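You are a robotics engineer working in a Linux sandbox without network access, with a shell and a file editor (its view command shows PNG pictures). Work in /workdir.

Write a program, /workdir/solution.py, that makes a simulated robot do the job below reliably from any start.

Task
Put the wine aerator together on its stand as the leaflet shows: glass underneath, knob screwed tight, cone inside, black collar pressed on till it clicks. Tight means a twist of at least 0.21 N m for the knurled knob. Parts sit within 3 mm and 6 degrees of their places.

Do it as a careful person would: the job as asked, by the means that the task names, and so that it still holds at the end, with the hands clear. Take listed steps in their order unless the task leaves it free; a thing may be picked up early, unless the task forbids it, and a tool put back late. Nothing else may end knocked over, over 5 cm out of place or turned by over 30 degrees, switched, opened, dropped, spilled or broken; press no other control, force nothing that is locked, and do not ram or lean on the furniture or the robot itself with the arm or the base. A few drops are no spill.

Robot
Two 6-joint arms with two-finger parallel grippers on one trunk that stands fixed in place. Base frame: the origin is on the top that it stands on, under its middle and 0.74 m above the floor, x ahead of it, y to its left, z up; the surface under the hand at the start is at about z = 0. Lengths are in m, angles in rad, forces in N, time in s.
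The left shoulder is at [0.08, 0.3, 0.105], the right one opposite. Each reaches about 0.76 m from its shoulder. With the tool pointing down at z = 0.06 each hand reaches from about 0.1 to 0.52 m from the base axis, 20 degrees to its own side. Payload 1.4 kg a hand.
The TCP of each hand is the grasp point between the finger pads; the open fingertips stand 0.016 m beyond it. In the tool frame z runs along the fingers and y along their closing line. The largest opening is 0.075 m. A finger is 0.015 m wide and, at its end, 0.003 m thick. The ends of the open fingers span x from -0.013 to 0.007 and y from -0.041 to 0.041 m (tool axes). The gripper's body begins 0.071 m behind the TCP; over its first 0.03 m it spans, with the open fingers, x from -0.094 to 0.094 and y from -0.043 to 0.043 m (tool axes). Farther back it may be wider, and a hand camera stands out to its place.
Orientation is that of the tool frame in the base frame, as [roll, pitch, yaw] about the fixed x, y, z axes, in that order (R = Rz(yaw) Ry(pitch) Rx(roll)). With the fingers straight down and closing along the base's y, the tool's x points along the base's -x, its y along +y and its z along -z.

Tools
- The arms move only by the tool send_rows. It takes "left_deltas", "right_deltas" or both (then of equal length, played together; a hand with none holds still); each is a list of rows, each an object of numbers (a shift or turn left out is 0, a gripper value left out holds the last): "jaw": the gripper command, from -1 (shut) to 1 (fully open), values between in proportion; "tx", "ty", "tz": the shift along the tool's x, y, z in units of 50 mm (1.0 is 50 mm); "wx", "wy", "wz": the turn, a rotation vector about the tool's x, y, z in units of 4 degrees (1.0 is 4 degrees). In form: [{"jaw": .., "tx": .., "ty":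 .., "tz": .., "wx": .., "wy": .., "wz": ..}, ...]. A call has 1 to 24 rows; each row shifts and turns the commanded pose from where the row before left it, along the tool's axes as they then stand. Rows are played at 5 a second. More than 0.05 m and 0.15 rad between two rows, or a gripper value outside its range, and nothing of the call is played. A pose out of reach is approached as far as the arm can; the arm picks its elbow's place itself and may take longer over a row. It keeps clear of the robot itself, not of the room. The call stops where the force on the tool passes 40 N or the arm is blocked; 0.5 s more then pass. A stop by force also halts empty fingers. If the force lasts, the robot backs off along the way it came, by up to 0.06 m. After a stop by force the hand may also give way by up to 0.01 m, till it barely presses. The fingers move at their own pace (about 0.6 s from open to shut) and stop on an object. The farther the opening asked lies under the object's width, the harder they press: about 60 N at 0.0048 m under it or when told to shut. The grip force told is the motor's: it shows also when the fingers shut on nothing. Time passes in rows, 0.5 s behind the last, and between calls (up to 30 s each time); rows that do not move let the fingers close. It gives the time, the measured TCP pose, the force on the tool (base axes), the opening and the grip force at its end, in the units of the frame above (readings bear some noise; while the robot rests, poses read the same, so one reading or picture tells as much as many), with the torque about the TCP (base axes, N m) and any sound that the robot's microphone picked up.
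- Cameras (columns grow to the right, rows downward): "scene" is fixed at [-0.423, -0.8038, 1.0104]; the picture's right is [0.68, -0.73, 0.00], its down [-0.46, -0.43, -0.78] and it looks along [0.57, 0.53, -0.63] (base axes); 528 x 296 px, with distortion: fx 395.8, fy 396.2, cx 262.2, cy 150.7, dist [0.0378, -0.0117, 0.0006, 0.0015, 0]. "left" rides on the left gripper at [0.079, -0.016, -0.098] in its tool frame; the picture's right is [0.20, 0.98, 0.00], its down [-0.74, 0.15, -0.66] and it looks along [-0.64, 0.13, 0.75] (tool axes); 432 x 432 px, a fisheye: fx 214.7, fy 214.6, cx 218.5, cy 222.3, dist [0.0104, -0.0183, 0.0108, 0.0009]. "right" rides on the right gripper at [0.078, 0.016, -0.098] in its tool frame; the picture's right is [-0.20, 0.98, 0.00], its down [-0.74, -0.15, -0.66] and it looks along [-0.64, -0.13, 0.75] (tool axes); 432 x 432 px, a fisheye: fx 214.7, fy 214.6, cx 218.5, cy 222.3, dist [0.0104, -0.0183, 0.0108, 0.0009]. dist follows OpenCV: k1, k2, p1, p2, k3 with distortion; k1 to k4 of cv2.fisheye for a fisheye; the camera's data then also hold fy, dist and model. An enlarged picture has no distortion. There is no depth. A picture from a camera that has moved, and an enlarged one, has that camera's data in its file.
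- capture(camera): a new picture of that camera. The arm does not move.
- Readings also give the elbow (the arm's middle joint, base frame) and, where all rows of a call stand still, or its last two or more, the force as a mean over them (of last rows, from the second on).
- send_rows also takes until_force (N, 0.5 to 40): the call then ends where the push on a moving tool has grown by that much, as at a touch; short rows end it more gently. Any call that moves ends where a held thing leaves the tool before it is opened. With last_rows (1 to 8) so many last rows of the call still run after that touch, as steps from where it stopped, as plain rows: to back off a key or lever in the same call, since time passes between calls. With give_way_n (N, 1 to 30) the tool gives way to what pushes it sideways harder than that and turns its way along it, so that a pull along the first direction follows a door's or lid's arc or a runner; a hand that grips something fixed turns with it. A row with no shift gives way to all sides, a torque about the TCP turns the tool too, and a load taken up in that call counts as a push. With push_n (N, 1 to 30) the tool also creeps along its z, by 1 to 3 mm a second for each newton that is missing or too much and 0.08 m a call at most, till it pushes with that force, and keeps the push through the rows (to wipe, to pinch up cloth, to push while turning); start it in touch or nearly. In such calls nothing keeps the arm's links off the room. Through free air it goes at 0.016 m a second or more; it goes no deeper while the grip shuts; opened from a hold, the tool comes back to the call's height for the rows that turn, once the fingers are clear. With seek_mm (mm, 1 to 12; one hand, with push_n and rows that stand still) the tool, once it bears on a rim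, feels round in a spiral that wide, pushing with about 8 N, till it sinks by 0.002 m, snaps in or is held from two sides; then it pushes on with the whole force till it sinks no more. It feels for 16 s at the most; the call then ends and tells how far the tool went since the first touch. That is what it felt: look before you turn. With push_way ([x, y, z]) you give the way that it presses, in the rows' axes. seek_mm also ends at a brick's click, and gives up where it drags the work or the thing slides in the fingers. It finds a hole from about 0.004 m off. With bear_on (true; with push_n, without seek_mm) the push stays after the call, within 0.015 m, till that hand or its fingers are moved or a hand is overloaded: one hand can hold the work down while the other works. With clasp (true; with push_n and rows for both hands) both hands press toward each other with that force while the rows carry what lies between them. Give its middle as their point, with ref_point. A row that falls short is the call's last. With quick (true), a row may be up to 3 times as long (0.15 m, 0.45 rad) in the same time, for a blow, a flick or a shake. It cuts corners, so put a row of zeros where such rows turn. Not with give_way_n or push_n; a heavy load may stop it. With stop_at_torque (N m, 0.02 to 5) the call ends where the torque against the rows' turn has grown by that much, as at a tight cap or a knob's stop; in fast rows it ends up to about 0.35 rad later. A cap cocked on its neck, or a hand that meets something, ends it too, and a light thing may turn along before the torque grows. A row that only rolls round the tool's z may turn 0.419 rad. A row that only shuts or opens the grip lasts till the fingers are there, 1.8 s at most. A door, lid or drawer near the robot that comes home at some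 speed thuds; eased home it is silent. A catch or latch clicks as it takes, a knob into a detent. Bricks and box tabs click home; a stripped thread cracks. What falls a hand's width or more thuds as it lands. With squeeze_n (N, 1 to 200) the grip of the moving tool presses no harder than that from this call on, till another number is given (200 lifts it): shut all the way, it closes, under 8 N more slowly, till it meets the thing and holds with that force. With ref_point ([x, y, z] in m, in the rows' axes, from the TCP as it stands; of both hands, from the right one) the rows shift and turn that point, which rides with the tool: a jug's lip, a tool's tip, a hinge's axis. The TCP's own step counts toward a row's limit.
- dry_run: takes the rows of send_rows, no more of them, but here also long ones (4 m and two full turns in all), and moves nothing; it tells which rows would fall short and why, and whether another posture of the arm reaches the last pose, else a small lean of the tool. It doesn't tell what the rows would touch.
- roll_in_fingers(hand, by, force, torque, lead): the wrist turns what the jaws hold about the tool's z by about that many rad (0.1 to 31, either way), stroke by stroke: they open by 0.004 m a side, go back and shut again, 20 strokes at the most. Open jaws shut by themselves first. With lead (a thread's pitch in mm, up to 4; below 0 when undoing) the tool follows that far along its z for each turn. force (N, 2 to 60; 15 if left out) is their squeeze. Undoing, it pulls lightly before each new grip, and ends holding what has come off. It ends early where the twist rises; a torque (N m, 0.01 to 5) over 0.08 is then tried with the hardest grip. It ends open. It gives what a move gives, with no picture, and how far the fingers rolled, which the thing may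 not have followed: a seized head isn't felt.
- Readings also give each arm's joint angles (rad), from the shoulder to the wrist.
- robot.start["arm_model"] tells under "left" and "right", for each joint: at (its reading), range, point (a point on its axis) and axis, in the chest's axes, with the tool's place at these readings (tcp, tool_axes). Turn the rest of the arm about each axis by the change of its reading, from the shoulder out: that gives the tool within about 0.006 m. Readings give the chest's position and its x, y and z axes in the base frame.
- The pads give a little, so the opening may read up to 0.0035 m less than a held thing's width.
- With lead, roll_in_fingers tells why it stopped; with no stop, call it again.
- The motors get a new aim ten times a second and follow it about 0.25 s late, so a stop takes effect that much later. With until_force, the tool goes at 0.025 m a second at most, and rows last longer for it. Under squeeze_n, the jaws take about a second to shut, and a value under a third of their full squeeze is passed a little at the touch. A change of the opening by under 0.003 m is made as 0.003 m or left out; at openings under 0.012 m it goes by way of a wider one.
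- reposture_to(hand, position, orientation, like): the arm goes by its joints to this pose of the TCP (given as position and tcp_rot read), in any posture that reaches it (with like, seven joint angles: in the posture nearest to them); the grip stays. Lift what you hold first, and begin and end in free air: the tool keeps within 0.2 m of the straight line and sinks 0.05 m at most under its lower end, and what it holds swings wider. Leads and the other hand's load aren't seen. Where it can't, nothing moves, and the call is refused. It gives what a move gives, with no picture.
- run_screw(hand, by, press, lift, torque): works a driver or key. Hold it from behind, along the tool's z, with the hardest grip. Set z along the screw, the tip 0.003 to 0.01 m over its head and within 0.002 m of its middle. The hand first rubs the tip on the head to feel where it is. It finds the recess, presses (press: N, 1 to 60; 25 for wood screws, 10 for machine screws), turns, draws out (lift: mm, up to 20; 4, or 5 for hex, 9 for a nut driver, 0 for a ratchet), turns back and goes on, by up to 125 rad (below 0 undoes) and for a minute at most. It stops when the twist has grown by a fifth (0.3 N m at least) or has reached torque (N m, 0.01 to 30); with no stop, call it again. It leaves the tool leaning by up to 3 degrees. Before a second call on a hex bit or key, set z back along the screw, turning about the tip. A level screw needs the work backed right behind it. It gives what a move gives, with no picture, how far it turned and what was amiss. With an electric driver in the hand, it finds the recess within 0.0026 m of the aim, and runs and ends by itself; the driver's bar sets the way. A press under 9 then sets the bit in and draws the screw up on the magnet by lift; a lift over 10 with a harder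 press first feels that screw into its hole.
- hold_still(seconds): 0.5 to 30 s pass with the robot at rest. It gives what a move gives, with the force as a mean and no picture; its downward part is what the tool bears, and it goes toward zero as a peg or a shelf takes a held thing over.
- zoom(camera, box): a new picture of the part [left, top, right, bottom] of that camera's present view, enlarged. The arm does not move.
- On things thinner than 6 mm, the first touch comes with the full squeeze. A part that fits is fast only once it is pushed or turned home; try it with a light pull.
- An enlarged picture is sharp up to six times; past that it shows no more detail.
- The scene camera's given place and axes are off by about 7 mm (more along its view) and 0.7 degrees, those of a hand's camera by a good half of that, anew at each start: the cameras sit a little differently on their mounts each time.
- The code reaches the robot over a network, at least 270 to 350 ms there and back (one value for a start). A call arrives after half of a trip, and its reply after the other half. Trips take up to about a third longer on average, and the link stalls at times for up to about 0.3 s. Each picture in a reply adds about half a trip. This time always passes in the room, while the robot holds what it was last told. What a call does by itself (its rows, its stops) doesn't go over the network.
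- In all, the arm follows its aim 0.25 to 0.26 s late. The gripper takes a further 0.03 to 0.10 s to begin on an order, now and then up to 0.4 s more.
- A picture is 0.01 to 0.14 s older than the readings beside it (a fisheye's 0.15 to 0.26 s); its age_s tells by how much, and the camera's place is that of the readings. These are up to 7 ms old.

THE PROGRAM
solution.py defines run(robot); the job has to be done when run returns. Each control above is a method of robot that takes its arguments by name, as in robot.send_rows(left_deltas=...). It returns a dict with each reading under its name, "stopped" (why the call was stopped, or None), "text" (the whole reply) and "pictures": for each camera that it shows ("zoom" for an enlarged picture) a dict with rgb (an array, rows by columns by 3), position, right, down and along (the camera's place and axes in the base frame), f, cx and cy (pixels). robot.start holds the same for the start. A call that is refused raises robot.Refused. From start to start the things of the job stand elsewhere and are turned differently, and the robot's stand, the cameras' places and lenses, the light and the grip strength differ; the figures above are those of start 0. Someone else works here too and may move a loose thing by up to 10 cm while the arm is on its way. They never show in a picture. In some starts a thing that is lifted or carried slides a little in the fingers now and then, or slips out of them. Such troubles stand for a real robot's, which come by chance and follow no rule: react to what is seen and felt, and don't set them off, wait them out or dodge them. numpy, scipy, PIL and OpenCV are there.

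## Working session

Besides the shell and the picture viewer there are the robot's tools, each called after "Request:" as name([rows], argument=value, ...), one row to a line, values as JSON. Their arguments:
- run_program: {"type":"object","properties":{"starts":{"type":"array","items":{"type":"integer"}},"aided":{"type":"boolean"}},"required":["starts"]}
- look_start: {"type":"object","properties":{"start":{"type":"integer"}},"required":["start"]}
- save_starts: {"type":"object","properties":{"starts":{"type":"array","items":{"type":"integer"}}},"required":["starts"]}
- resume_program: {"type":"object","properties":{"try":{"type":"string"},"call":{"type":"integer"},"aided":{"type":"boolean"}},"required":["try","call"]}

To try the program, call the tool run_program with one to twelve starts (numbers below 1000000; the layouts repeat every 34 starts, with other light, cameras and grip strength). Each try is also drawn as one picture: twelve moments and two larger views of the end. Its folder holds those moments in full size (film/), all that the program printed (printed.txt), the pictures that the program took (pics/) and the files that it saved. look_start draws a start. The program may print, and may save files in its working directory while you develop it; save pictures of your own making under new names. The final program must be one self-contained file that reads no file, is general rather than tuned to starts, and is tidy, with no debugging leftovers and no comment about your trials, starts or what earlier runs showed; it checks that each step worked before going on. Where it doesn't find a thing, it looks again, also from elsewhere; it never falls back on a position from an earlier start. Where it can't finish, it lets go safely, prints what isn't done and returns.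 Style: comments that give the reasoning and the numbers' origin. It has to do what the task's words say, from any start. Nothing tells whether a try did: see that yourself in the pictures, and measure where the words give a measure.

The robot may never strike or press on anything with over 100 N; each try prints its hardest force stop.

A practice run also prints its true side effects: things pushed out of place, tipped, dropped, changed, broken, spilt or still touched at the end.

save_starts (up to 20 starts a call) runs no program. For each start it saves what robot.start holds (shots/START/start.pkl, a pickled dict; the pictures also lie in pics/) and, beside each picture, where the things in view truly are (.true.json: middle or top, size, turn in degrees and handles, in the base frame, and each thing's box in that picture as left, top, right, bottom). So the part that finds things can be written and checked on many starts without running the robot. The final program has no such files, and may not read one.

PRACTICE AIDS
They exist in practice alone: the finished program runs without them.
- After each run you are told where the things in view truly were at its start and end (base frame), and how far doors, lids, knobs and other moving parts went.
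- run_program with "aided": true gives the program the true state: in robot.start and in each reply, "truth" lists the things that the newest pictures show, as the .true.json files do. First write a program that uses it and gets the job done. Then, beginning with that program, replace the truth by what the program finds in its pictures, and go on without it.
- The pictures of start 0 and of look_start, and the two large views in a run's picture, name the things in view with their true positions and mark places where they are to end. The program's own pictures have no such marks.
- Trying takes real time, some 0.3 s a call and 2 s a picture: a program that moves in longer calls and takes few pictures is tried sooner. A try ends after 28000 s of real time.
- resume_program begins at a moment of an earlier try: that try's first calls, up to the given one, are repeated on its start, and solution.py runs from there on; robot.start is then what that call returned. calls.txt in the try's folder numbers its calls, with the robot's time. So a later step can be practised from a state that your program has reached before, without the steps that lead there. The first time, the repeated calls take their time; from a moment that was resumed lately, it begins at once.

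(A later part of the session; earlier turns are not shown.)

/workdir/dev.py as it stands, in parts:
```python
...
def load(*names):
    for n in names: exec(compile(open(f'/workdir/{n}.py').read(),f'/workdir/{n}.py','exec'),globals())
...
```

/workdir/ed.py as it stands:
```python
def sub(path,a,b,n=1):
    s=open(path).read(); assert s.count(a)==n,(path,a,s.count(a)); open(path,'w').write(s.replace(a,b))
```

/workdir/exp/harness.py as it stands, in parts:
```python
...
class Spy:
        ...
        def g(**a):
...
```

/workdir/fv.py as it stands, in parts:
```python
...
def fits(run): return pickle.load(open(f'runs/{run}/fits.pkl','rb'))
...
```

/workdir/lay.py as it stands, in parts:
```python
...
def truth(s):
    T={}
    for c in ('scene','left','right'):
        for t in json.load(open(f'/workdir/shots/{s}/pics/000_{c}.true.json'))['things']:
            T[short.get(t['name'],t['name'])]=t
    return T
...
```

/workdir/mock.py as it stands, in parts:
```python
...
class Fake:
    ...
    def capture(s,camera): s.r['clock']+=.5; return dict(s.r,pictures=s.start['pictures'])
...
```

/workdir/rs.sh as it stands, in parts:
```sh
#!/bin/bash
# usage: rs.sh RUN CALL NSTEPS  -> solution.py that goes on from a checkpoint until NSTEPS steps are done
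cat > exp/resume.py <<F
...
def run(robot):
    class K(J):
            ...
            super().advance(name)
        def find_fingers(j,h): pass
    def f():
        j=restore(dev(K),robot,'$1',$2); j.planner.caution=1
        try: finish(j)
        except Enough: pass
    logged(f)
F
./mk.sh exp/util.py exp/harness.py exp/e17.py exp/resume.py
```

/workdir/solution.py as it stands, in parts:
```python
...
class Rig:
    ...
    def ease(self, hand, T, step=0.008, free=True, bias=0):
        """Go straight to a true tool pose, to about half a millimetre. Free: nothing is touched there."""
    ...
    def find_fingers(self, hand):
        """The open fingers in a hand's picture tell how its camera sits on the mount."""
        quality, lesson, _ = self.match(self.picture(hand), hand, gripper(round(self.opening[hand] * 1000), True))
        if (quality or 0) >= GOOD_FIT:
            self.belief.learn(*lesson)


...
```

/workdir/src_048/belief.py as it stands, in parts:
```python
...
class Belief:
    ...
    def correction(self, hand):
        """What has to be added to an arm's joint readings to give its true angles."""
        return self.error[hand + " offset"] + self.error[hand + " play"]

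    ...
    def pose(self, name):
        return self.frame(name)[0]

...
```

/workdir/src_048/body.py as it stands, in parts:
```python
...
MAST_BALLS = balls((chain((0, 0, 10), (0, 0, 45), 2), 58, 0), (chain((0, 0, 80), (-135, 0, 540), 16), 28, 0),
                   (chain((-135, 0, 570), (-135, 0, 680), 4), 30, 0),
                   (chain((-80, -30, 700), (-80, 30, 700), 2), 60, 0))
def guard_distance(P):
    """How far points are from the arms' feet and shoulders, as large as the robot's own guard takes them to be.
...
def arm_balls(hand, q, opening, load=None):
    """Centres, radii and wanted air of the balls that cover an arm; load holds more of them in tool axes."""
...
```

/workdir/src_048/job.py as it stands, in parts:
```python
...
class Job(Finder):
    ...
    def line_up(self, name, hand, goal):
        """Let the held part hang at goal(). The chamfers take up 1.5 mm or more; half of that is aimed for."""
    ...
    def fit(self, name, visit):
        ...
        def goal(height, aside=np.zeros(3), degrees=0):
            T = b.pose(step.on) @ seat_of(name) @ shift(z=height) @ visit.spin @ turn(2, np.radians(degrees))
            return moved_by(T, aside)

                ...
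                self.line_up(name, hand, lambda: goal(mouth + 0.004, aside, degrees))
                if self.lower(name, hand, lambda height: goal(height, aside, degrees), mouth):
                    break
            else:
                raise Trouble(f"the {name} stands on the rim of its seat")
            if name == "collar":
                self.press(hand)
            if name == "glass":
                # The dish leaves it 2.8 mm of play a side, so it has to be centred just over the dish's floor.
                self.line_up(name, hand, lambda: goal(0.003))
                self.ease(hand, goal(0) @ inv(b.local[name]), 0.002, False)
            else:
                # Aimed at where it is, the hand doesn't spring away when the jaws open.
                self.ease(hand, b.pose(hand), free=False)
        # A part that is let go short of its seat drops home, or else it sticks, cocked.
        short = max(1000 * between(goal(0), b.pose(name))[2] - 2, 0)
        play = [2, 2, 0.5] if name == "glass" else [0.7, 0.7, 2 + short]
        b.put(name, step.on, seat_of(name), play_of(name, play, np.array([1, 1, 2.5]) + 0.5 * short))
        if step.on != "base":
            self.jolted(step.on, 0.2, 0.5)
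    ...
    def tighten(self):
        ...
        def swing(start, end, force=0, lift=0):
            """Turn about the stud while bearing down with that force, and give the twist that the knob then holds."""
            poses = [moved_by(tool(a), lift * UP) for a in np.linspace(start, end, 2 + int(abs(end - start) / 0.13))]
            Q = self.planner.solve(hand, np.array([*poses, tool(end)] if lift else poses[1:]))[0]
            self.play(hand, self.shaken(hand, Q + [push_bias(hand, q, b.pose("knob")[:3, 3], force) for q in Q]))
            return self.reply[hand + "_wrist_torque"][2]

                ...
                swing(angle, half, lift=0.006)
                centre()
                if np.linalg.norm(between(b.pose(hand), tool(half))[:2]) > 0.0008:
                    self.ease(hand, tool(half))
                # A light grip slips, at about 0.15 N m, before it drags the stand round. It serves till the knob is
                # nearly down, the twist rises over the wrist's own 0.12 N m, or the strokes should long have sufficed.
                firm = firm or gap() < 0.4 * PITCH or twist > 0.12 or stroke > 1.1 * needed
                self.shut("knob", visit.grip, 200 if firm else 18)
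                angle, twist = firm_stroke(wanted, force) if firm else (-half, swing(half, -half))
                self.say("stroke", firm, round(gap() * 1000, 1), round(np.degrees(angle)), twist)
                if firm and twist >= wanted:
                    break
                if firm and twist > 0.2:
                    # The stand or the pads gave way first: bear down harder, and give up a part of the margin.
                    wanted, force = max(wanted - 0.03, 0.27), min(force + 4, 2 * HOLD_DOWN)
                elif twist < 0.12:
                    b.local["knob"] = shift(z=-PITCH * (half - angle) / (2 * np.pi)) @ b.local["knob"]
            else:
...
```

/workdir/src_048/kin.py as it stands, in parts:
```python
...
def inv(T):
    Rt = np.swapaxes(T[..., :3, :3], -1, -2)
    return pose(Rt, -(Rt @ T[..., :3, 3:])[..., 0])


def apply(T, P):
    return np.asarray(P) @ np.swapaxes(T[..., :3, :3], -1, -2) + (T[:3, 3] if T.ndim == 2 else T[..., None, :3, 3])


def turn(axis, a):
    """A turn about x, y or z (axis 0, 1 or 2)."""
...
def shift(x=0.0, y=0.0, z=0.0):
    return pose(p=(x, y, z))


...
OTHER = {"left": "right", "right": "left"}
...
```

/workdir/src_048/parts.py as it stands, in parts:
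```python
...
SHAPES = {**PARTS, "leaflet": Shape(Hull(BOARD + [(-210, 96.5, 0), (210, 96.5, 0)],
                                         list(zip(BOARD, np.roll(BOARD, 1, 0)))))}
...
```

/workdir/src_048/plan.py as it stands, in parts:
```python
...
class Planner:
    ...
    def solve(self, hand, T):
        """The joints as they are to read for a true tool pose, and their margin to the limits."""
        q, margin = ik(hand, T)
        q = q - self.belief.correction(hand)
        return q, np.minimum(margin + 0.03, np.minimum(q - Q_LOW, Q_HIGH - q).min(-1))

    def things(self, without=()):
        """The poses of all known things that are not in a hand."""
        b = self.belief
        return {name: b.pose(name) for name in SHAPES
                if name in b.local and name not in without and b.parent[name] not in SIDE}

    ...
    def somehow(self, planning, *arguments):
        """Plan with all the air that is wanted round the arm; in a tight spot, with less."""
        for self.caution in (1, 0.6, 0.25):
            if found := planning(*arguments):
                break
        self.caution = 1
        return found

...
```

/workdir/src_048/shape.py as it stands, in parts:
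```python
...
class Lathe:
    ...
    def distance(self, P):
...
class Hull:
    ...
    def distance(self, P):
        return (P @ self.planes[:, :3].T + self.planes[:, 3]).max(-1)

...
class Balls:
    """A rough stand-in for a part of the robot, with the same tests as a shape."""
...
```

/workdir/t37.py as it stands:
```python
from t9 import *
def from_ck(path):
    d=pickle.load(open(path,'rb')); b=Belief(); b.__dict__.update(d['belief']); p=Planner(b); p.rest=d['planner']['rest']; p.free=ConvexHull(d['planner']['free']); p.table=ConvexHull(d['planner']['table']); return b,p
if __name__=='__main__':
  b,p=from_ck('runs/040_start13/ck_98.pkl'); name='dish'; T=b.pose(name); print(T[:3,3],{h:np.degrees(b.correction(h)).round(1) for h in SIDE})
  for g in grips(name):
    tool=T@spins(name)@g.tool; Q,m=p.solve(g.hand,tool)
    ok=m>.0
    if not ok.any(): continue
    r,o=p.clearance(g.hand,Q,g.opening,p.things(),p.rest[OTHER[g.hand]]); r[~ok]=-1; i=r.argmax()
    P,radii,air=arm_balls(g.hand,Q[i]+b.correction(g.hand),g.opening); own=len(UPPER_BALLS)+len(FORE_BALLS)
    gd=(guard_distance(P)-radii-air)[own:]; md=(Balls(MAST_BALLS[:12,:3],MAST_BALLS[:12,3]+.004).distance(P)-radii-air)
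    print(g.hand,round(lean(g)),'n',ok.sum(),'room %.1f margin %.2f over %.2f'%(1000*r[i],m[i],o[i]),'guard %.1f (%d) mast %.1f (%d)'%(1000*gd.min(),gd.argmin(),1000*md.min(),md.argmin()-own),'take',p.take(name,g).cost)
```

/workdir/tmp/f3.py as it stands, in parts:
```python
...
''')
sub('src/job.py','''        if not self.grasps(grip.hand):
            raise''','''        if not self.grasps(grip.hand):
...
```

```bash
cd /workdir; for s in 145 205 139; do echo == $s; sed -n '/plan glass/,/plan column/p' runs/048_start$s/log.txt | cut -c1-150 | sed 's/  */ /g' | tail -42; done
```

```text
== 145
 fit130@256 left dish q=0.38 m=0.8 n=604 move [-0.7 -0.2 0.3 -0. -0. -0. ] vs truth [-9. -8. -1.]
 fit131@256 left glass q=0.33 m=0.3 n=240 move [-0.2 0.4 0.1 -0.3 -0.1 0. ] vs truth [-8. -8. 0.]
 fit132@257 scene dish q=0.30 m=0.4 n=82 move [ 0.8 0.1 -1.5 -0. -0. 0.1] vs truth [-9. -7. 1.]
257 429s cpu 50 line up glass [-1.6 0.1 1. ] [-0. 0.1 -0.1]
 fit133@259 left dish q=0.41 m=0.7 n=619 move [-0.5 0.2 -0.1 -0. -0.1 -0. ] vs truth [-9. -7. -1.]
 fit134@259 left glass q=0.35 m=0.4 n=246 move [-0.2 0.2 0.2 -0.4 -0.2 0. ] vs truth [-8. -7. 1.]
 fit135@260 scene dish q=0.29 m=0.4 n=78 move [ 0.6 0.1 -1.2 -0. -0.1 0.1] vs truth [-9. -7. 2.]
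260 434s cpu 51 line up glass [-0.9 0.6 0.4] [ 0.4 0.2 -0.3]
 fit136@262 left dish q=0.39 m=1.2 n=602 move [-0.5 -0.4 0.1 -0.1 -0.1 -0. ] vs truth [-9. -8. -1.]
 fit137@262 left glass q=0.34 m=0.2 n=238 move [-0.1 0.2 0.1 -0.3 -0.1 0. ] vs truth [-8. -7. 1.]
262 439s cpu 51 line up glass [-1. 1.2 -1.5] [ 0.2 0.1 -0.1]
 fit138@264 left dish q=0.41 m=0.5 n=605 move [ 0.3 0.3 0.1 0. -0. 0. ] vs truth [-8. -7. -1.]
 fit139@264 left glass q=0.34 m=0.1 n=244 move [-0.1 0.2 0.1 -0.2 -0.1 0. ] vs truth [-8. -7. 1.]
264 443s cpu 51 line up glass [ 1.5 -1.7 -3.6] [ 0.1 -0.1 0.1]
 fit140@266 left dish q=0.36 m=1.2 n=633 move [-0.6 -0.1 0.3 -0. -0.1 -0. ] vs truth [-9. -7. -1.]
 fit141@266 left glass q=0.32 m=1.1 n=256 move [-0. 0.1 0.3 -0.7 -0.5 0. ] vs truth [-8. -7. 1.]
266 447s cpu 51 line up glass [-0.1 0.2 5.1] [ 0. 0. -0.]
 fit142@268 left dish q=0.39 m=0.1 n=621 move [ 0.1 0.2 0. 0. -0. 0. ] vs truth [-8. -7. -1.]
 fit143@268 left glass q=0.38 m=0.2 n=248 move [-0.3 0.4 0. 0.2 0.3 0. ] vs truth [-7. -7. 1.]
268 452s cpu 52 line up glass [-1. 0.4 2.2] [-0.1 -0. -0.2]
 fit144@270 left dish q=0.34 m=0.0 n=497 move [-0.5 0.2 -0.2 0. -0. -0. ] vs truth [-9. -7. -1.]
 fit145@270 left glass q=0.28 m=0.2 n=202 move [-0.2 0.2 0.4 -0. 0.1 0. ] vs truth [-8. -7. 1.]
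270 457s cpu 52 down glass 7.0 0 [1. 0.5 9.8] [-0.4 -0.2 0.1]
 fit146@272 left dish q=0.36 m=0.1 n=503 move [-1.1 0. -0.2 0. -0. -0.1] vs truth [-8. -7. -1.]
 fit147@272 left glass q=0.31 m=0.2 n=151 move [-0.2 -0.1 -0. -0.3 0.1 0. ] vs truth [-7. -7. 1.]
272 462s cpu 52 down glass 9.8 1.5 [-2. 3.7 3.5] [0.8 0.5 0. ]
 fit148@274 left dish q=0.38 m=0.1 n=481 move [-0. 0.4 -0.2 -0. 0. 0. ] vs truth [-7. -7. -1.]
 fit149@274 left glass q=0.29 m=0.2 n=152 move [ 0. -0.3 -0. -0.4 0. 0. ] vs truth [-7. -7. 0.]
274 467s cpu 53 down glass -0.5 0 [-0.1 0.1 2.9] [-0.5 -0.3 0. ]
 fit150@276 left dish q=0.39 m=0.1 n=586 move [ 0.4 0.5 -0.3 0. 0. 0.1] vs truth [-7. -7. -1.]
 fit151@276 left glass q=0.28 m=0.1 n=198 move [ 0.2 -0.2 -0.1 -0.2 -0.1 0. ] vs truth [-7. -7. 1.]
 fit152@277 scene dish q=0.28 m=0.1 n=55 move [-0. -0.1 -0.1 0.1 -0.1 -0. ] vs truth [-9. -7. 3.]
277 472s cpu 53 line up glass [ 0.6 1.1 -4.5] [0.6 0.3 0. ]
 fit153@279 left dish q=0.37 m=11.7 n=633 move [-0.7 -1.8 0.5 -0. 0. -0.1] vs truth [-9. -8. -0.]
 fit154@279 left glass q=0.30 m=0.2 n=176 move [ 0.2 -0.2 0.1 -0.2 -0.2 -0. ] vs truth [-8. -6. 1.]
 fit155@280 scene dish q=0.28 m=0.1 n=54 move [-0.1 -0.1 0.4 0.1 -0. -0.1] vs truth [-10. -6. 3.]
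280 476s cpu 54 line up glass [-0.2 -0.8 1.7] [-0.1 0. -0. ]
 fit156@284 left glass q=0.32 m=1.7 n=334 move [ 2.7 -1.9 0.8 -0.9 -0.6 0.1] vs truth [-6. -6. -0.]
 fit157@284 left dish q=0.42 m=2.7 n=539 move [ 1. 0.2 -1.3 0.4 0.3 0.1] vs truth [-7. -6. -2.]
284 489s cpu 54 seated? glass [-1.8 -1. 0.3] [-0.6 0.7 0. ]
284 489s cpu 54 seated? glass [-1.8 -1. 0.3] [-0.6 0.7 0. ]
284 489s cpu 56 plan column 11.3 left True
== 205
146 256s cpu 36 plan glass 3.5 right False
 fit73@150 right glass q=0.26 m=16.2 n=345 move [ -0.5 -21.4 2.8 -1.3 -0.3 -0.4] vs truth [-12. -33. 3.]
 fit74@150 right glass q=0.26 m=6.4 n=345 move [ -0.4 -21.4 2.7 -1.2 -0.2 -0. ] vs truth [-12. -33. 3.]
 fit75@152 right glass q=0.32 m=4.0 n=412 move [ 0.1 -2. -1.1 -1. -0. 0.1] vs truth [-12. -21. -1.]
 fit76@154 right glass q=0.39 m=3.3 n=416 move [-0.6 0.3 -0.9 -0.8 -0.4 0.1] vs truth [-13. -19. -1.]
 fit77@156 right glass q=0.30 m=4.9 n=437 move [-0. 1.1 -0.5 -0.7 -0.2 0.1] vs truth [-13. -18. -1.]
 fit78@158 right glass q=0.29 m=2.7 n=438 move [ 0.5 -1. 0.5 0.3 0.1 -0. ] vs truth [-13. -21. 0.]
 fit79@158 right glass q=0.29 m=0.7 n=438 move [ 0.6 -1.1 0.5 0.3 0.1 -0. ] vs truth [-13. -21. 0.]
 fit80@161 right glass q=0.37 m=2.8 n=345 move [-0.1 -0.2 -0. -1.3 -2.5 0. ] vs truth [-14. -18. 1.]
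 fit81@165 right glass q=0.42 m=0.1 n=372 move [-0.2 0.1 0.1 -0.2 -0. 0. ] vs truth [-9. 3. 6.]
 fit82@167 right base q=0.50 m=7.6 n=681 move [-3.7 3.5 3.2 0.7 0.3 -0.1] vs truth [-10. 4. 5.]
 fit83@168 right dish q=0.49 m=2.0 n=770 move [-0.3 0.8 1.2 0. -0. 0. ] vs truth [-8. 0. 0.]
 fit84@169 scene base q=0.15 m=7.7 n=391 move [ 0.1 -2.2 -1.6 0.4 0.1 0.8] vs truth [-8. -2. 1.]
 fit85@171 right dish q=0.46 m=0.3 n=621 move [-0.3 0.3 0.2 -0. 0. 0. ] vs truth [-9. 0. 0.]
 fit86@171 right glass q=0.40 m=0.8 n=249 move [-0.2 0.2 -0. 0.4 0.7 -0. ] vs truth [-8. 0. 2.]
171 322s cpu 39 line up glass [0.3 0.1 1.2] [-0.1 -0.3 -0.1]
 fit87@173 right dish q=0.43 m=0.2 n=575 move [-0.3 -0.3 0.3 0.1 -0. -0. ] vs truth [-9. -1. 0.]
 fit88@173 right glass q=0.32 m=0.0 n=182 move [ 0. 0.1 0. 0.1 0. -0. ] vs truth [-9. 0. 2.]
173 327s cpu 39 down glass 7.0 0 [0. 0.6 5.9] [0. 0.1 0.1]
 fit89@175 right dish q=0.44 m=0.1 n=576 move [ 0. -0.5 0.2 0.1 0. -0.1] vs truth [-9. -1. 0.]
 fit90@175 right glass q=0.30 m=0.1 n=167 move [ 0.2 -0. -0. 0.1 -0.1 -0. ] vs truth [-9. 0. 1.]
175 332s cpu 40 down glass -0.5 0 [2.6 0.7 1.9] [-0. -0.6 0.2]
 fit91@177 right dish q=0.41 m=1.7 n=645 move [ 0.6 -1. 0.5 0. -0.1 -0.1] vs truth [-8. -1. 0.]
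 fit92@177 right glass q=0.33 m=0.1 n=178 move [ 0.2 -0. -0.1 0.1 0. -0. ] vs truth [-9. -0. 1.]
177 336s cpu 40 line up glass [-0.5 0.9 1.1] [ 0.3 0.1 -0. ]
 fit93@179 right dish q=0.42 m=0.5 n=671 move [-0.4 0.1 -0. 0.1 0.1 0. ] vs truth [-9. -0. -0.]
 fit94@179 right glass q=0.32 m=0.1 n=191 move [ 0.2 -0.1 -0.1 0.1 -0.1 -0. ] vs truth [-9. 0. 1.]
179 341s cpu 40 line up glass [-0. -0.7 -0.2] [-0.1 -0.1 -0.2]
 fit95@183 right glass q=0.26 m=2.3 n=358 move [2.6 3.2 0.9 0.3 0.5 0. ] vs truth [-7. 2. 1.]
 fit96@183 right glass q=0.26 m=1.9 n=358 move [ 2.6 3.2 0.9 0.3 0.5 -0. ] vs truth [-7. 2. 1.]
 fit97@183 right dish q=0.46 m=2.5 n=578 move [-0.3 1.5 -0.8 0.2 0.1 0.1] vs truth [-9. 1. -1.]
183 352s cpu 41 seated? glass [ 1. -1.8 0.3] [0.3 0.3 0. ]
183 352s cpu 41 seated? glass [ 1. -1.8 0.3] [0.3 0.3 0. ]
183 352s cpu 42 plan column 16.1 left True
== 139
192 257s cpu 76 plan glass 0.9 right False
 fit108@198 right glass q=0.36 m=1.4 n=364 move [-0.4 0.1 -3.1 0.2 -0.2 -0.1] vs truth [-12. -5. -3.]
 fit109@200 right glass q=0.31 m=1.3 n=418 move [ 0.8 0.1 -0.4 -0.2 0.5 0. ] vs truth [-9. -5. -1.]
 fit110@202 right glass q=0.30 m=0.6 n=444 move [0. 0.7 0.1 0.2 0.1 0.1] vs truth [-10. -4. -0.]
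 fit111@204 right glass q=0.31 m=0.4 n=461 move [ 0. -0.2 0.2 0. 0.2 -0. ] vs truth [-10. -5. 0.]
 fit112@206 right glass q=0.30 m=1.3 n=461 move [-0.4 -0.6 0.2 0. 0. -0. ] vs truth [-10. -6. 0.]
 fit113@206 right glass q=0.30 m=0.1 n=461 move [-0.4 -0.6 0.2 0. 0. 0. ] vs truth [-10. -6. 0.]
 fit114@209 right glass q=0.36 m=0.7 n=366 move [-0.5 0.3 -0.4 0.6 0.7 -0. ] vs truth [-8. -5. 0.]
 fit115@212 right glass q=0.32 m=0.1 n=382 move [ 0. 0.1 -0.1 0.1 0.2 -0. ] vs truth [-3. -3. 5.]
 fit116@214 right base q=0.49 m=7.5 n=815 move [-1.8 0.5 4.7 0.8 0.9 -0.1] vs truth [-6. -1. 6.]
 fit117@215 right dish q=0.48 m=0.8 n=931 move [ 0.3 -0.3 -0.4 0.2 0.2 0. ] vs truth [-6. -2. -0.]
 fit118@216 scene base q=0.31 m=0.5 n=668 move [ 0.2 -0.3 -0.9 -0.1 0. -0.3] vs truth [-4. -2. -2.]
 fit119@217 left base q=0.31 m=3.3 n=327 move [ 8. -0.2 -0.8 0.4 -0.5 0.3] vs truth [ 3. -4. -0.]
 fit120@219 right dish q=0.47 m=1.1 n=718 move [ 0.6 -0.2 0.1 0.1 0.1 -0.1] vs truth [-4. -2. -0.]
 fit121@219 right glass q=0.43 m=0.4 n=276 move [-0.2 -0.3 0.6 0.1 -0.2 0. ] vs truth [-4. -1. 2.]
 fit122@220 left dish q=0.42 m=0.1 n=154 move [ 0.2 0. 0.2 -0. 0.2 0. ] vs truth [-5. -2. 0.]
 fit123@220 left glass q=0.25 m=0.2 n=87 move [-0.6 -1.3 -0.3 -0. 0.1 0. ] vs truth [-5. -4. 0.]
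220 329s cpu 79 line up glass [-0.4 -0.2 -0.6] [0.1 0.3 0. ]
 fit124@222 right dish q=0.47 m=0.1 n=637 move [-0.7 0.5 0.3 0.2 0.1 0.1] vs truth [-6. -1. 0.]
 fit125@222 right glass q=0.31 m=0.3 n=213 move [-0.2 -0.3 0.3 0.2 -0.2 0. ] vs truth [-4. -2. 2.]
222 335s cpu 80 down glass 7.0 0 [ 0.4 -0.5 6.6] [ 0. -0.1 -0.1]
 fit126@224 right dish q=0.48 m=0.2 n=638 move [-0.3 0. 0.1 0.2 0.1 -0. ] vs truth [-5. -2. -0.]
 fit127@224 right glass q=0.32 m=1.0 n=200 move [-0.3 -0.4 -0.5 -0.2 0.1 0. ] vs truth [-4. -2. 1.]
224 340s cpu 80 down glass -0.5 0 [1.3 1.7 1.2] [ 0.4 -0. -0.1]
 fit128@226 right dish q=0.44 m=0.2 n=728 move [-0.3 0.3 0.2 0.1 0.1 0. ] vs truth [-5. -1. 0.]
 fit129@226 right glass q=0.33 m=0.3 n=217 move [-0.2 -0.2 -0.2 -0. -0. 0. ] vs truth [-4. -2. 1.]
 fit130@227 left dish q=0.44 m=0.0 n=155 move [-0.1 -0.2 -0.1 0. 0.1 0. ] vs truth [-5. -1. 0.]
 fit131@227 left glass q=0.19 m=0.1 n=67 move [-0. -0. 0.1 0.1 -0.1 0. ] vs truth [-5. -4. -0.]
227 345s cpu 81 line up glass [-1.1 0.6 1.2] [0.1 0.1 0.1]
 fit132@229 right dish q=0.47 m=0.7 n=770 move [-0.3 0.1 0.2 0.1 -0. 0. ] vs truth [-5. -1. 0.]
 fit133@229 right glass q=0.31 m=0.1 n=226 move [-0.1 -0. -0.1 0.1 -0.2 -0. ] vs truth [-4. -2. 0.]
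 fit134@230 left dish q=0.45 m=0.1 n=154 move [-0.2 -0.2 -0.1 0. 0.1 0. ] vs truth [-5. -1. 0.]
 fit135@230 left glass q=0.20 m=0.0 n=68 move [ 0.1 0.1 0.2 0.1 0. -0. ] vs truth [-5. -4. -1.]
230 350s cpu 81 line up glass [-0.3 0.8 0.7] [-0.1 0.1 0.1]
 fit136@232 right dish q=0.46 m=0.6 n=764 move [-0.3 0.1 0.2 0. 0. 0. ] vs truth [-5. -2. 0.]
 fit137@232 right glass q=0.31 m=0.8 n=232 move [-0.1 -0.1 -0.6 -0.2 0.1 0. ] vs truth [-5. -1. -0.]
232 355s cpu 81 line up glass [ 0.4 0.6 -0.4] [ 0.2 -0.2 0. ]
 fit138@236 right glass q=0.33 m=0.8 n=386 move [ 1.5 1.1 0.7 0.8 -0.3 -0.1] vs truth [-4. -2. 0.]
 fit139@236 right dish q=0.50 m=1.9 n=590 move [ 0.1 -0.6 -1.2 -0.3 0.3 -0. ] vs truth [-5. -2. -1.]
236 366s cpu 82 seated? glass [-1.5 0.9 0.3] [ 0.3 0.7 -0. ]
236 366s cpu 82 seated? glass [-1.5 0.9 0.3] [ 0.3 0.7 -0. ]
236 366s cpu 84 plan column 10.4 left True
```

```bash
cd /workdir; export OMP_NUM_THREADS=1; python - <<'E'
import pickle,glob,numpy as np
o=[]
for d in sorted(glob.glob('runs/04[3458]_start*')):
    try: t=pickle.load(open(d+'/fits.pkl','rb'))[-1]['truth']
    except Exception as e: continue
    o.append(round(float(1000*np.linalg.norm(np.subtract(t['glass']['centre'],t['dish']['centre'])[:2])),1))
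print(sorted(o))
E
for s in 171 205; do grep MOVED runs/048_start$s/log.txt | grep base | cut -c1-120; grep 'stroke\|step' runs/048_start$s/log.txt | cut -c1-100 | tail -32; done
```

```text
[0.0, 0.0, 0.0, 0.0, 0.0, 0.0, 0.0, 1.0, 1.0, 1.0, 1.0, 1.0, 1.0, 1.0, 1.0, 1.0, 1.0, 1.0, 1.0, 1.0, 1.0, 1.0, 1.0, 1.4, 1.4, 1.4, 1.4, 1.4, 1.4, 1.4, 1.4, 1.4, 1.4, 1.4, 1.4, 1.4, 2.0, 2.0, 2.0, 2.0, 2.2, 2.2, 2.2, 2.2, 2.8, 3.2, 317.1, 491.8]
699 1600s cpu 120 stroke False 0.7 -30 0.07
706 1616s cpu 122    step 20 0.01 [-1.3, 0.5, 6.1]
707 1620s cpu 122    step 10 -0.02 [-0.9, -2.6, 8.5]
708 1624s cpu 122    step 0 0.01 [0.1, -0.1, 8.3]
709 1628s cpu 122    step -10 0.0 [0.2, -2.6, 7.1]
710 1631s cpu 122    step -20 0.02 [0.2, -1.4, 7.6]
711 1636s cpu 122    step -30 -0.02 [2.1, -5.1, 9.2]
712 1639s cpu 122 stroke True 0.5 -27 0.02
720 1659s cpu 123    step 20 0.01 [-0.2, 2.0, 6.0]
721 1663s cpu 123    step 10 0.03 [-1.2, -0.6, 8.4]
722 1667s cpu 123    step 0 0.01 [0.0, 3.3, 7.4]
723 1670s cpu 123    step -10 0.02 [-0.1, 1.8, 5.5]
724 1674s cpu 123    step -20 0.02 [-0.9, 1.2, 7.4]
725 1678s cpu 123    step -30 0.03 [-1.3, 2.4, 6.1]
726 1682s cpu 123 stroke True 0.4 -27 0.03
733 1698s cpu 124    step 20 -0.02 [-0.7, 2.1, 6.8]
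734 1702s cpu 124    step 10 0.01 [-0.3, -0.7, 10.4]
735 1706s cpu 124    step 0 0.0 [0.1, 0.3, 8.8]
736 1710s cpu 124    step -10 -0.01 [-1.5, 3.8, 5.9]
737 1713s cpu 124    step -20 0.06 [-3.3, 6.3, 4.7]
738 1717s cpu 124    step -30 0.24 [0.1, -1.0, 9.1]
741 1722s cpu 125 stroke True 0.2 -27 0.24
749 1742s cpu 126    step 20 0.21 [0.3, -2.6, 11.5]
752 1748s cpu 127    step 10 0.29 [-1.0, -2.9, 10.4]
755 1753s cpu 127    step 0 0.1 [-0.1, -1.8, 9.9]
758 1758s cpu 128    step -10 0.14 [-2.0, 0.8, 8.9]
761 1764s cpu 129    step -20 0.18 [-2.3, 1.2, 8.5]
764 1769s cpu 129    step -30 0.19 [-3.0, 2.6, 6.6]
767 1775s cpu 130 stroke True 0.2 -27 0.29
775 1794s cpu 131    step 20 0.29 [-1.2, 1.8, 14.1]
778 1800s cpu 131 stroke True 0.2 23 0.29
All steps are done.
541 1289s cpu  87 stroke False 3.1 -30 0.06
550 1312s cpu  88 stroke False 2.9 -30 0.07
559 1335s cpu  88 stroke False 2.7 -30 -0.08
568 1358s cpu  89 stroke False 2.5 -30 0.05
577 1381s cpu  90 stroke False 2.3 -30 0.04
586 1404s cpu  91 stroke False 2.1 -30 0.02
594 1423s cpu  92 stroke False 1.9 -30 -0.03
603 1446s cpu  93 stroke False 1.7 -30 -0.02
611 1466s cpu  94 stroke False 1.5 -30 0.04
619 1486s cpu  95 stroke False 1.2 -30 0.04
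628 1509s cpu  96 stroke False 1.1 -30 0.01
637 1532s cpu  97 stroke False 0.9 -30 0.08
646 1556s cpu  97 stroke False 0.7 -30 0.05
654 1576s cpu  98 stroke False 0.5 -30 -0.02
661 1592s cpu  99    step 20 0.01 [0.7, 0.9, 6.2]
662 1596s cpu  99    step 10 0.01 [0.7, -0.8, 7.4]
663 1600s cpu  99    step 0 -0.05 [-1.8, 3.6, 3.9]
664 1604s cpu  99    step -10 0.03 [1.0, -1.4, 6.1]
665 1608s cpu  99    step -20 0.03 [-2.3, 3.7, 4.0]
666 1612s cpu  99    step -30 0.0 [-2.0, 4.2, 4.1]
667 1615s cpu  99 stroke True 0.3 -27 0.03
675 1635s cpu 100    step 20 0.02 [0.1, 2.0, 6.3]
676 1639s cpu 100    step 10 -0.01 [0.8, 0.5, 7.6]
677 1643s cpu 100    step 0 0.02 [-1.0, 1.7, 6.4]
678 1647s cpu 100    step -10 0.0 [-0.8, 2.5, 6.2]
679 1651s cpu 100    step -20 0.18 [-1.3, 1.3, 6.1]
682 1657s cpu 101    step -30 0.2 [0.7, -0.5, 8.4]
685 1662s cpu 101 stroke True 0.0 -27 0.2
693 1682s cpu 102    step 20 0.2 [-0.8, 2.7, 5.4]
696 1687s cpu 103    step 10 0.37 [-1.5, -0.9, 6.8]
699 1693s cpu 103 stroke True 0.0 13 0.37
All steps are done.
```

```bash
cd /workdir; export OMP_NUM_THREADS=1; python - <<'E'
import pickle,glob,numpy as np
for d in ('runs/048_start171','runs/048_start205'):
    F=pickle.load(open(d+'/fits.pkl','rb')); last=None; print(d)
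    for f in F:
        t=f['truth'].get('base')
        if t and (last is None or np.linalg.norm(np.subtract(t['centre'],last['centre']))>.0015 or abs(t['yaw']-last['yaw'])>1):
            print(' ',f['call'],f['name'],t['centre'],t['yaw']); last=t
E
grep 'plan \|rescue' runs/048_start171/log.txt | cut -c1-80
```

```text
runs/048_start171
  1 left [0.216, -0.221, 0.03] 55.0
  419 knob [0.214, -0.221, 0.03] 53.0
  428 knob [0.212, -0.22, 0.03] 52.0
  445 knob [0.209, -0.22, 0.03] 50.0
  454 knob [0.207, -0.219, 0.03] 49.0
  481 knob [0.205, -0.219, 0.03] 47.0
  499 knob [0.203, -0.218, 0.03] 45.0
  543 knob [0.201, -0.218, 0.03] 44.0
  569 knob [0.198, -0.217, 0.03] 42.0
runs/048_start205
  1 left [0.216, -0.221, 0.03] 55.0
  374 knob [0.213, -0.221, 0.03] 53.0
  392 knob [0.21, -0.22, 0.03] 50.0
  410 knob [0.207, -0.219, 0.03] 48.0
  428 knob [0.204, -0.218, 0.03] 46.0
  455 knob [0.201, -0.217, 0.03] 44.0
  491 knob [0.199, -0.217, 0.03] 42.0
 92   63s cpu  32 rescue sieve
114  159s cpu  35 plan dish 1.8 right False
145  236s cpu  41 plan glass 3.4 right False
182  331s cpu  48 plan column 15.6 right True
205  397s cpu  49 plan column 4.8 left False
251  519s cpu  58 plan arm 8.8 right False
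281  546s cpu  68 plan arm 6.9 left True
303  639s cpu  74 plan arm 4.7 left False
357  759s cpu  83 plan knob 1.3 left False
781 1807s cpu 132 plan body 0.9 left False
822 1905s cpu 138 plan cone 0.9 left False
857 1989s cpu 143 plan collar 1.4 left False
905 2115s cpu 147 plan sieve 1.2 left False
```

```bash
cd /workdir; sed -n '/plan knob/,/plan body/p' runs/048_start205/log.txt | cut -c1-260 | sed 's/  */ /g' | sed -n 28,90p
```

```text
 fit193@330 left column q=0.23 m=0.0 n=79 move [ 0.1 0.2 0.1 0.1 -0. 0. ] vs truth [-15. -4. 1.]
 fit194@330 left knob q=0.59 m=0.2 n=288 move [ 0. 0. 0.1 -0.3 -0.1 0. ] vs truth [-14. -4. 1.]
330 751s cpu 64 line up knob [0.6 0.1 4.9] [-0.1 -0.1 -0.2]
 fit195@332 left arm q=0.51 m=2.3 n=500 move [ 1.1 -0.2 0.1 0.2 0.1 0. ] vs truth [-12. -4. 1.]
 fit196@332 left column q=0.21 m=0.0 n=105 move [-0.2 -0.1 0. -0. 0.1 0. ] vs truth [-15. -4. 1.]
 fit197@332 left column q=0.21 m=0.0 n=105 move [-0.3 -0. 0. 0. 0.2 0. ] vs truth [-15. -4. 1.]
 fit198@332 left knob q=0.60 m=0.1 n=285 move [ 0. -0. 0. -0.2 -0.1 0. ] vs truth [-14. -5. 1.]
332 755s cpu 65 line up knob [-0.5 -0.8 2.7] [-0.3 0.1 0.1]
 fit199@334 left arm q=0.47 m=1.3 n=401 move [-1.1 0.6 0.8 -0.4 -0.2 -0. ] vs truth [-14. -4. 2.]
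 fit200@334 left column q=0.38 m=0.3 n=84 move [ 0.2 -0.1 0.1 0.1 0. -0. ] vs truth [-15. -6. 1.]
 fit201@334 left knob q=0.57 m=0.1 n=217 move [ 0. -0.2 -0. -0. -0. -0. ] vs truth [-13. -4. 1.]
334 761s cpu 65 down knob 0.0 0 [ 0.4 -0.7 1.4] [ 0. 0. -0.1]
 fit202@338 left knob q=0.35 m=1.7 n=424 move [-2.1 -2.2 0.3 1. 0.1 -0.2] vs truth [-17. -5. 1.]
 fit203@338 left column q=0.28 m=0.0 n=79 move [-0.3 -0. 0.2 -0.1 0. 0. ] vs truth [-15. -5. 1.]
 fit204@338 left column q=0.28 m=0.0 n=79 move [-0.2 -0.1 0.2 -0.1 0. 0.1] vs truth [-15. -5. 1.]
338 772s cpu 66 seated? knob [-0.1 -0. 0.1] [ 0.5 -0.4 -0. ]
338 772s cpu 66 seated? knob [-0.1 -0. 0.1] [ 0.5 -0.4 -0. ]
 fit205@341 left knob q=0.44 m=0.2 n=412 move [ 0.9 -0.6 -0.6 -0.1 -0.1 0.3] vs truth [-14. -4. -1.]
 fit206@343 left knob q=0.35 m=0.5 n=496 move [-0.4 0.1 0.9 0.2 0. -0.1] vs truth [-15. -4. 1.]
 fit207@345 left knob q=0.41 m=0.2 n=575 move [-0.2 0. 0.9 -0.1 0. -0. ] vs truth [-15. -4. 1.]
 fit208@347 left knob q=0.37 m=0.8 n=649 move [ 0.3 0.1 -0.3 0. -0. 0. ] vs truth [-14. -4. -0.]
 fit209@349 left knob q=0.30 m=0.3 n=297 move [-0. -0.2 -0. 0.3 0. 0. ] vs truth [-14. -5. -0.]
 fit210@349 left arm q=0.35 m=6.4 n=447 move [-0.2 0.6 -1.3 0.3 -0.1 -1.9] vs truth [-12. -6. 0.]
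 fit211@351 left knob q=0.36 m=0.5 n=267 move [1.6 0.5 0.1 0.1 0.1 0.2] vs truth [-13. -3. 1.]
 fit212@351 left arm q=0.35 m=1.2 n=335 move [-0.6 0.6 -0.3 0.3 -0.2 -0. ] vs truth [-13. -5. 1.]
355 816s cpu 68 stroke False 7.3 -30 0.04
 fit213@357 left knob q=0.29 m=0.5 n=260 move [-1.9 -0.3 0.8 -0.1 -0.2 -0.2] vs truth [-16. -4. 2.]
 fit214@357 left knob q=0.30 m=0.5 n=260 move [-1.9 -0.4 0.8 0.1 -0.4 -0.3] vs truth [-16. -4. 2.]
 fit215@357 left arm q=0.38 m=4.6 n=691 move [ 0.1 1. -0.1 -0.2 0.3 1.4] vs truth [-13. -4. 1.]
 fit216@360 left knob q=0.36 m=0.1 n=257 move [ 0.6 -0.3 0.2 0. -0.1 0.1] vs truth [-13. -4. 1.]
 fit217@360 left arm q=0.35 m=2.4 n=334 move [ 0.6 0.4 -0. 0.3 -0.3 -0.3] vs truth [-13. -4. 2.]
363 836s cpu 69 stroke False 7.1 -30 -0.01
 fit218@365 left knob q=0.29 m=0.3 n=261 move [-1.5 0.3 0.1 0.1 0. -0.2] vs truth [-14. -4. 1.]
 fit219@365 left knob q=0.30 m=0.2 n=261 move [-1.5 0.3 0.1 0.1 -0. -0.3] vs truth [-14. -4. 1.]
 fit220@365 left arm q=0.38 m=1.1 n=702 move [ 0.1 0.8 -0.1 -0.1 0.2 -0.2] vs truth [-12. -4. 1.]
 fit221@368 left knob q=0.38 m=0.2 n=256 move [-0.2 -0.6 0.7 -0.3 -0. -0. ] vs truth [-13. -4. 2.]
 fit222@368 left arm q=0.35 m=0.6 n=341 move [ 0. 0.3 -0. 0.2 -0.3 -0.3] vs truth [-12. -4. 1.]
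 MOVED 371 column [0.186, -0.262, 0.1] -> [0.183, -0.26, 0.1] -126.0 -128.0 tilt 0
372 859s cpu 70 stroke False 6.9 -30 -0.01
 fit223@374 left knob q=0.29 m=1.6 n=260 move [-3.3 0.6 -0.7 0.3 -0. -0.4] vs truth [-13. -5. 1.]
 fit224@374 left knob q=0.30 m=1.2 n=260 move [-3.3 0.7 -0.7 0.4 -0.1 -0.6] vs truth [-13. -5. 1.]
 fit225@374 left arm q=0.37 m=3.8 n=701 move [ 0. 1.3 -0.2 -0.1 -0. -1. ] vs truth [-9. -4. 1.]
 fit226@377 left knob q=0.38 m=0.2 n=254 move [-0.3 0.1 1.1 -0.4 0. -0. ] vs truth [-9. -5. 3.]
 fit227@377 left arm q=0.36 m=0.3 n=331 move [-0.2 0.2 -0. -0. -0.2 -0.1] vs truth [-10. -5. 1.]
381 882s cpu 71 stroke False 6.8 -30 -0.05
 fit228@383 left knob q=0.30 m=0.9 n=260 move [-2.7 0. -0.9 0.1 0. -0.3] vs truth [-10. -5. 1.]
 fit229@383 left knob q=0.31 m=1.0 n=260 move [-3.2 0.2 -0.9 0.1 -0.1 -0.6] vs truth [-11. -5. 1.]
 fit230@383 left arm q=0.35 m=1.6 n=699 move [-0.2 1. -0.1 0. 0. -0.3] vs truth [-8. -4. 1.]
 fit231@386 left knob q=0.38 m=0.4 n=255 move [-0.4 -0.1 1.5 -0.5 0. -0. ] vs truth [-8. -5. 3.]
 fit232@386 left arm q=0.35 m=0.4 n=342 move [-0.1 0.2 0. -0. -0.2 -0.3] vs truth [-9. -5. 1.]
390 905s cpu 71 stroke False 6.6 -30 -0.03
 fit233@392 left knob q=0.26 m=0.7 n=252 move [-2.4 0.1 -1.2 0.2 0.2 -0.3] vs truth [-9. -5. 0.]
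 fit234@392 left knob q=0.27 m=1.2 n=252 move [-3.2 0.7 -1.2 0.1 -0.1 -0.6] vs truth [-10. -5. -0.]
 fit235@392 left arm q=0.34 m=3.6 n=693 move [-0.3 0.9 -0.1 0. -0.1 -1. ] vs truth [-6. -4. 1.]
 fit236@395 left knob q=0.36 m=0.4 n=258 move [-0.6 0.1 1.4 -0.4 0. -0.1] vs truth [-7. -5. 3.]
 fit237@395 left arm q=0.34 m=0.3 n=342 move [-0.1 0.3 -0.1 -0.1 -0.2 -0.2] vs truth [-7. -4. 1.]
399 928s cpu 72 stroke False 6.4 -30 0.0
 fit238@401 left knob q=0.26 m=0.3 n=258 move [-1.3 0.1 -1.2 0.1 0.2 -0.2] vs truth [-6. -6. -0.]
 fit239@401 left knob q=0.27 m=0.5 n=258 move [-1.8 0.2 -1.1 -0.2 0.1 -0.3] vs truth [-7. -5. -0.]
 fit240@401 left arm q=0.35 m=1.8 n=697 move [-0.2 0.9 -0. -0.1 0.1 -0.4] vs truth [-5. -5. 1.]
 fit241@404 left knob q=0.37 m=0.3 n=259 move [-1. -0.2 1.3 -0.3 0. -0.1] vs truth [-6. -5. 2.]
 fit242@404 left arm q=0.35 m=0.6 n=342 move [ 0.1 0.2 0. -0.1 -0.2 -0.3] vs truth [-6. -5. 1.]
408 951s cpu 73 stroke False 6.1 -30 0.02
```

```bash
cd /workdir; export OMP_NUM_THREADS=1; ls runs/048_start205/film runs/048_start205/ck*; sed -n 364,382p runs/048_start205/calls.txt; cat > t53.py <<'E'
from t37 import *
b,p=from_ck('runs/048_start205/ck_338.pkl'); v=p.somehow(p.strokes); g=v.grip; print(g.key,np.degrees(v.half),v.cost)
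for a in np.linspace(v.half,-v.half,7):
    T=b.pose('column')@shift(z=.153)@v.spin@turn(2,a)@g.tool; q,m=p.solve(g.hand,T)
    P,r,air=arm_balls(g.hand,q+b.correction(g.hand),g.width); c,rr,_=arm_balls(OTHER[g.hand],p.rest[OTHER[g.hand]],.075)
    print(round(np.degrees(a)),q.round(2),round(m,2),T[:3,2].round(2),'mast %.0f guard %.0f other %.0f'%(1000*(Balls(MAST_BALLS[:,:3],MAST_BALLS[:,3]).distance(P)-r).min(),1000*(guard_distance(P)-r)[11:].min(),1000*(Balls(c,rr).distance(P)-r).min()),{n:round(1000*(SHAPES[n].distance(apply(inv(T),P))-r).min()) for n,T in p.things().items() if n in('arm','column','glass','base')})
E
python t53.py
```

```text
runs/048_start205/ck_104.pkl
runs/048_start205/ck_113.pkl
runs/048_start205/ck_146.pkl
runs/048_start205/ck_183.pkl
runs/048_start205/ck_208.pkl
runs/048_start205/ck_255.pkl
runs/048_start205/ck_296.pkl
runs/048_start205/ck_338.pkl
runs/048_start205/ck_702.pkl
runs/048_start205/ck_741.pkl
runs/048_start205/ck_776.pkl
runs/048_start205/ck_821.pkl
runs/048_start205/ck_852.pkl

runs/048_start205/film:
00_0s.png
01_40s.png
02_112s.png
03_185s.png
04_303s.png
05_478s.png
06_742s.png
07_921s.png
08_1143s.png
09_1416s.png
10_1841s.png
11_2104s.png
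364 837.4 s send_rows
365 837.8 s zoom
366 844.2 s send_rows
367 845.7 s send_rows
368 846.1 s zoom
369 850.1 s send_rows
370 852.2 s send_rows
371 857.9 s send_rows
372 859.0 s send_rows
373 860.3 s send_rows
374 860.7 s zoom
375 867.1 s send_rows
376 868.6 s send_rows
377 869.1 s zoom
378 873.1 s send_rows
379 875.1 s send_rows
380 880.8 s send_rows
381 881.9 s send_rows
382 883.2 s send_rows
('left', 0, np.float64(0.0), 60) 29.999999999999996 3.835513062334007
30 [1.46 0.49 1.25 0.36 0.42 0.25] 0.7 [ 0.48 -0.73 -0.49] mast 103 guard 44 other 30 {'base': 117, 'glass': 92, 'column': 10, 'arm': 9}
20 [1.42 0.44 1.33 0.29 0.24 0.12] 0.77 [ 0.34 -0.8  -0.49] mast 115 guard 44 other 39 {'base': 117, 'glass': 92, 'column': 10, 'arm': 9}
10 [1.37 0.43 1.36 0.26 0.04 0.01] 0.8 [ 0.2  -0.85 -0.49] mast 129 guard 44 other 47 {'base': 117, 'glass': 93, 'column': 10, 'arm': 9}
0 [ 1.32  0.43  1.35  0.27 -0.15 -0.11] 0.79 [ 0.05 -0.87 -0.49] mast 141 guard 44 other 50 {'base': 117, 'glass': 90, 'column': 10, 'arm': 9}
-10 [ 1.27  0.46  1.29  0.32 -0.34 -0.22] 0.74 [-0.1  -0.87 -0.49] mast 154 guard 45 other 51 {'base': 117, 'glass': 78, 'column': 10, 'arm': 9}
-20 [ 1.23  0.52  1.19  0.42 -0.52 -0.36] 0.64 [-0.25 -0.84 -0.49] mast 164 guard 46 other 51 {'base': 117, 'glass': 69, 'column': 10, 'arm': 9}
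-30 [ 1.19  0.62  1.02  0.58 -0.69 -0.51] 0.47 [-0.39 -0.78 -0.49] mast 160 guard 47 other 53 {'base': 117, 'glass': 62, 'column': 10, 'arm': 9}
```

```bash
cd /workdir; export OMP_NUM_THREADS=1; python - <<'E'
from ed import sub
sub('src/job.py','''                # The dish leaves it 2.8 mm of play a side, so it has to be centred just over the dish's floor.
                self.line_up(name, hand, lambda: goal(0.003))
                self.ease(hand, goal(0) @ inv(b.local[name]), 0.002, False)
''','''                # The dish leaves it 2.8 mm of play a side, and on the floor it sticks wherever it first touches. So it
                # is centred just over the floor, and let go there.
                self.line_up(name, hand, lambda: goal(0.003))
''')
E
./rs.sh 048_start205 338 9; python - <<'E'
from ed import sub
sub('solution.py','''(-half, swing(half, -half))
''','''(-half, self.experiment(stroke, swing, half, hand))
''')
sub('solution.py','''    def find_fingers(j,h): pass
''','''    def find_fingers(j,h): pass
        def experiment(j,k,swing,half,hand):
            def show(tag):
                j.robot.capture(camera='scene'); t=j.robot.truth['base']; print('EXP',k,tag,t['centre'],t['yaw'],j.reply[hand+'_wrist_force'],j.reply[hand+'_wrist_torque'])
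            show('shut')
            if k<4:
                st=np.linspace(half,-half,5)
                for a,b in zip(st,st[1:]): r=swing(a,b); show('step %d'%np.degrees(b))
            elif k<9: r=swing(half,-half,6); show('down')
            elif k<14: r=swing(half,-half); show('plain')
            else: raise Enough
            return r
''')
E
```

```text
(no output)
```

Request:
resume_program(try="048_start205", call=338, aided=true)

```text
start 205: the program ran to its end; ended at 2230 s after 688 calls; force stops 0; side effects: aer knob is still touched; picture: runs/049_start205/film.png
truly, at the start (base frame, m): slate base middle [0.216, -0.221, 0.03], turned 55.0 degrees; drip dish middle [0.092, -0.086, 0.009], turned 3.0 degrees; small tasting glass middle [0.666, -0.433, 0.037], turned 134.0 degrees; square column middle [0.142, -0.001, 0.01], turned 144.0 degrees; wooden arm middle [0.215, 0.064, 0.008], turned -59.0 degrees; aerator body middle [0.472, -0.173, 0.043], turned 5.0 degrees; spreader cone middle [0.369, -0.143, 0.023], turned 68.0 degrees; sediment sieve middle [0.553, -0.228, 0.012], turned 155.0 degrees; knurled knob middle [0.323, -0.088, 0.011], turned -133.0 degrees; pouring collar middle [0.491, -0.018, 0.022], turned 166.0 degrees; wine aerator leaflet middle [0.388, 0.286, 0.133], turned -45.0 degrees
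truly, at the end (base frame, m): slate base middle [0.181, -0.212, 0.03], turned 67.0 degrees; drip dish middle [0.196, -0.175, 0.029], turned 44.0 degrees; small tasting glass middle [0.195, -0.174, 0.061], turned 123.0 degrees; square column middle [0.161, -0.258, 0.1], turned -114.0 degrees; wooden arm middle [0.18, -0.213, 0.157], turned 66.0 degrees; aerator body middle [0.472, -0.173, 0.043], turned 5.0 degrees; spreader cone middle [0.369, -0.143, 0.023], turned 68.0 degrees; sediment sieve middle [0.515, -0.341, 0.012], turned 139.0 degrees; knurled knob middle [0.161, -0.258, 0.179], turned -140.0 degrees; pouring collar middle [0.491, -0.018, 0.022], turned 166.0 degrees
Trouble: the left arm comes too near the robot itself.
Trouble: the left arm stopped: stopped in row 4 (left hand): the held thing left the tool; the commanded pose is now the measured 
Trouble: the left arm stopped: stopped in row 4 (left hand): the held thing left the tool; the commanded pose is now the measured 
Trouble: the left arm stopped: stopped in row 6 (left hand): the held thing left the tool; the commanded pose is now the measured 
EXP 14 shut [0.181, -0.212, 0.03] 67.0 [-0.3, 1.4, -0.6] [-0.11, 0.0, -0.01]
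1026 2227s cpu  63 DONE 4 ['body 298.9mm 0deg', 'cone 119.9mm 0deg', 'collar 174.6mm 0deg', 'sieve 325.4mm 0deg']
```

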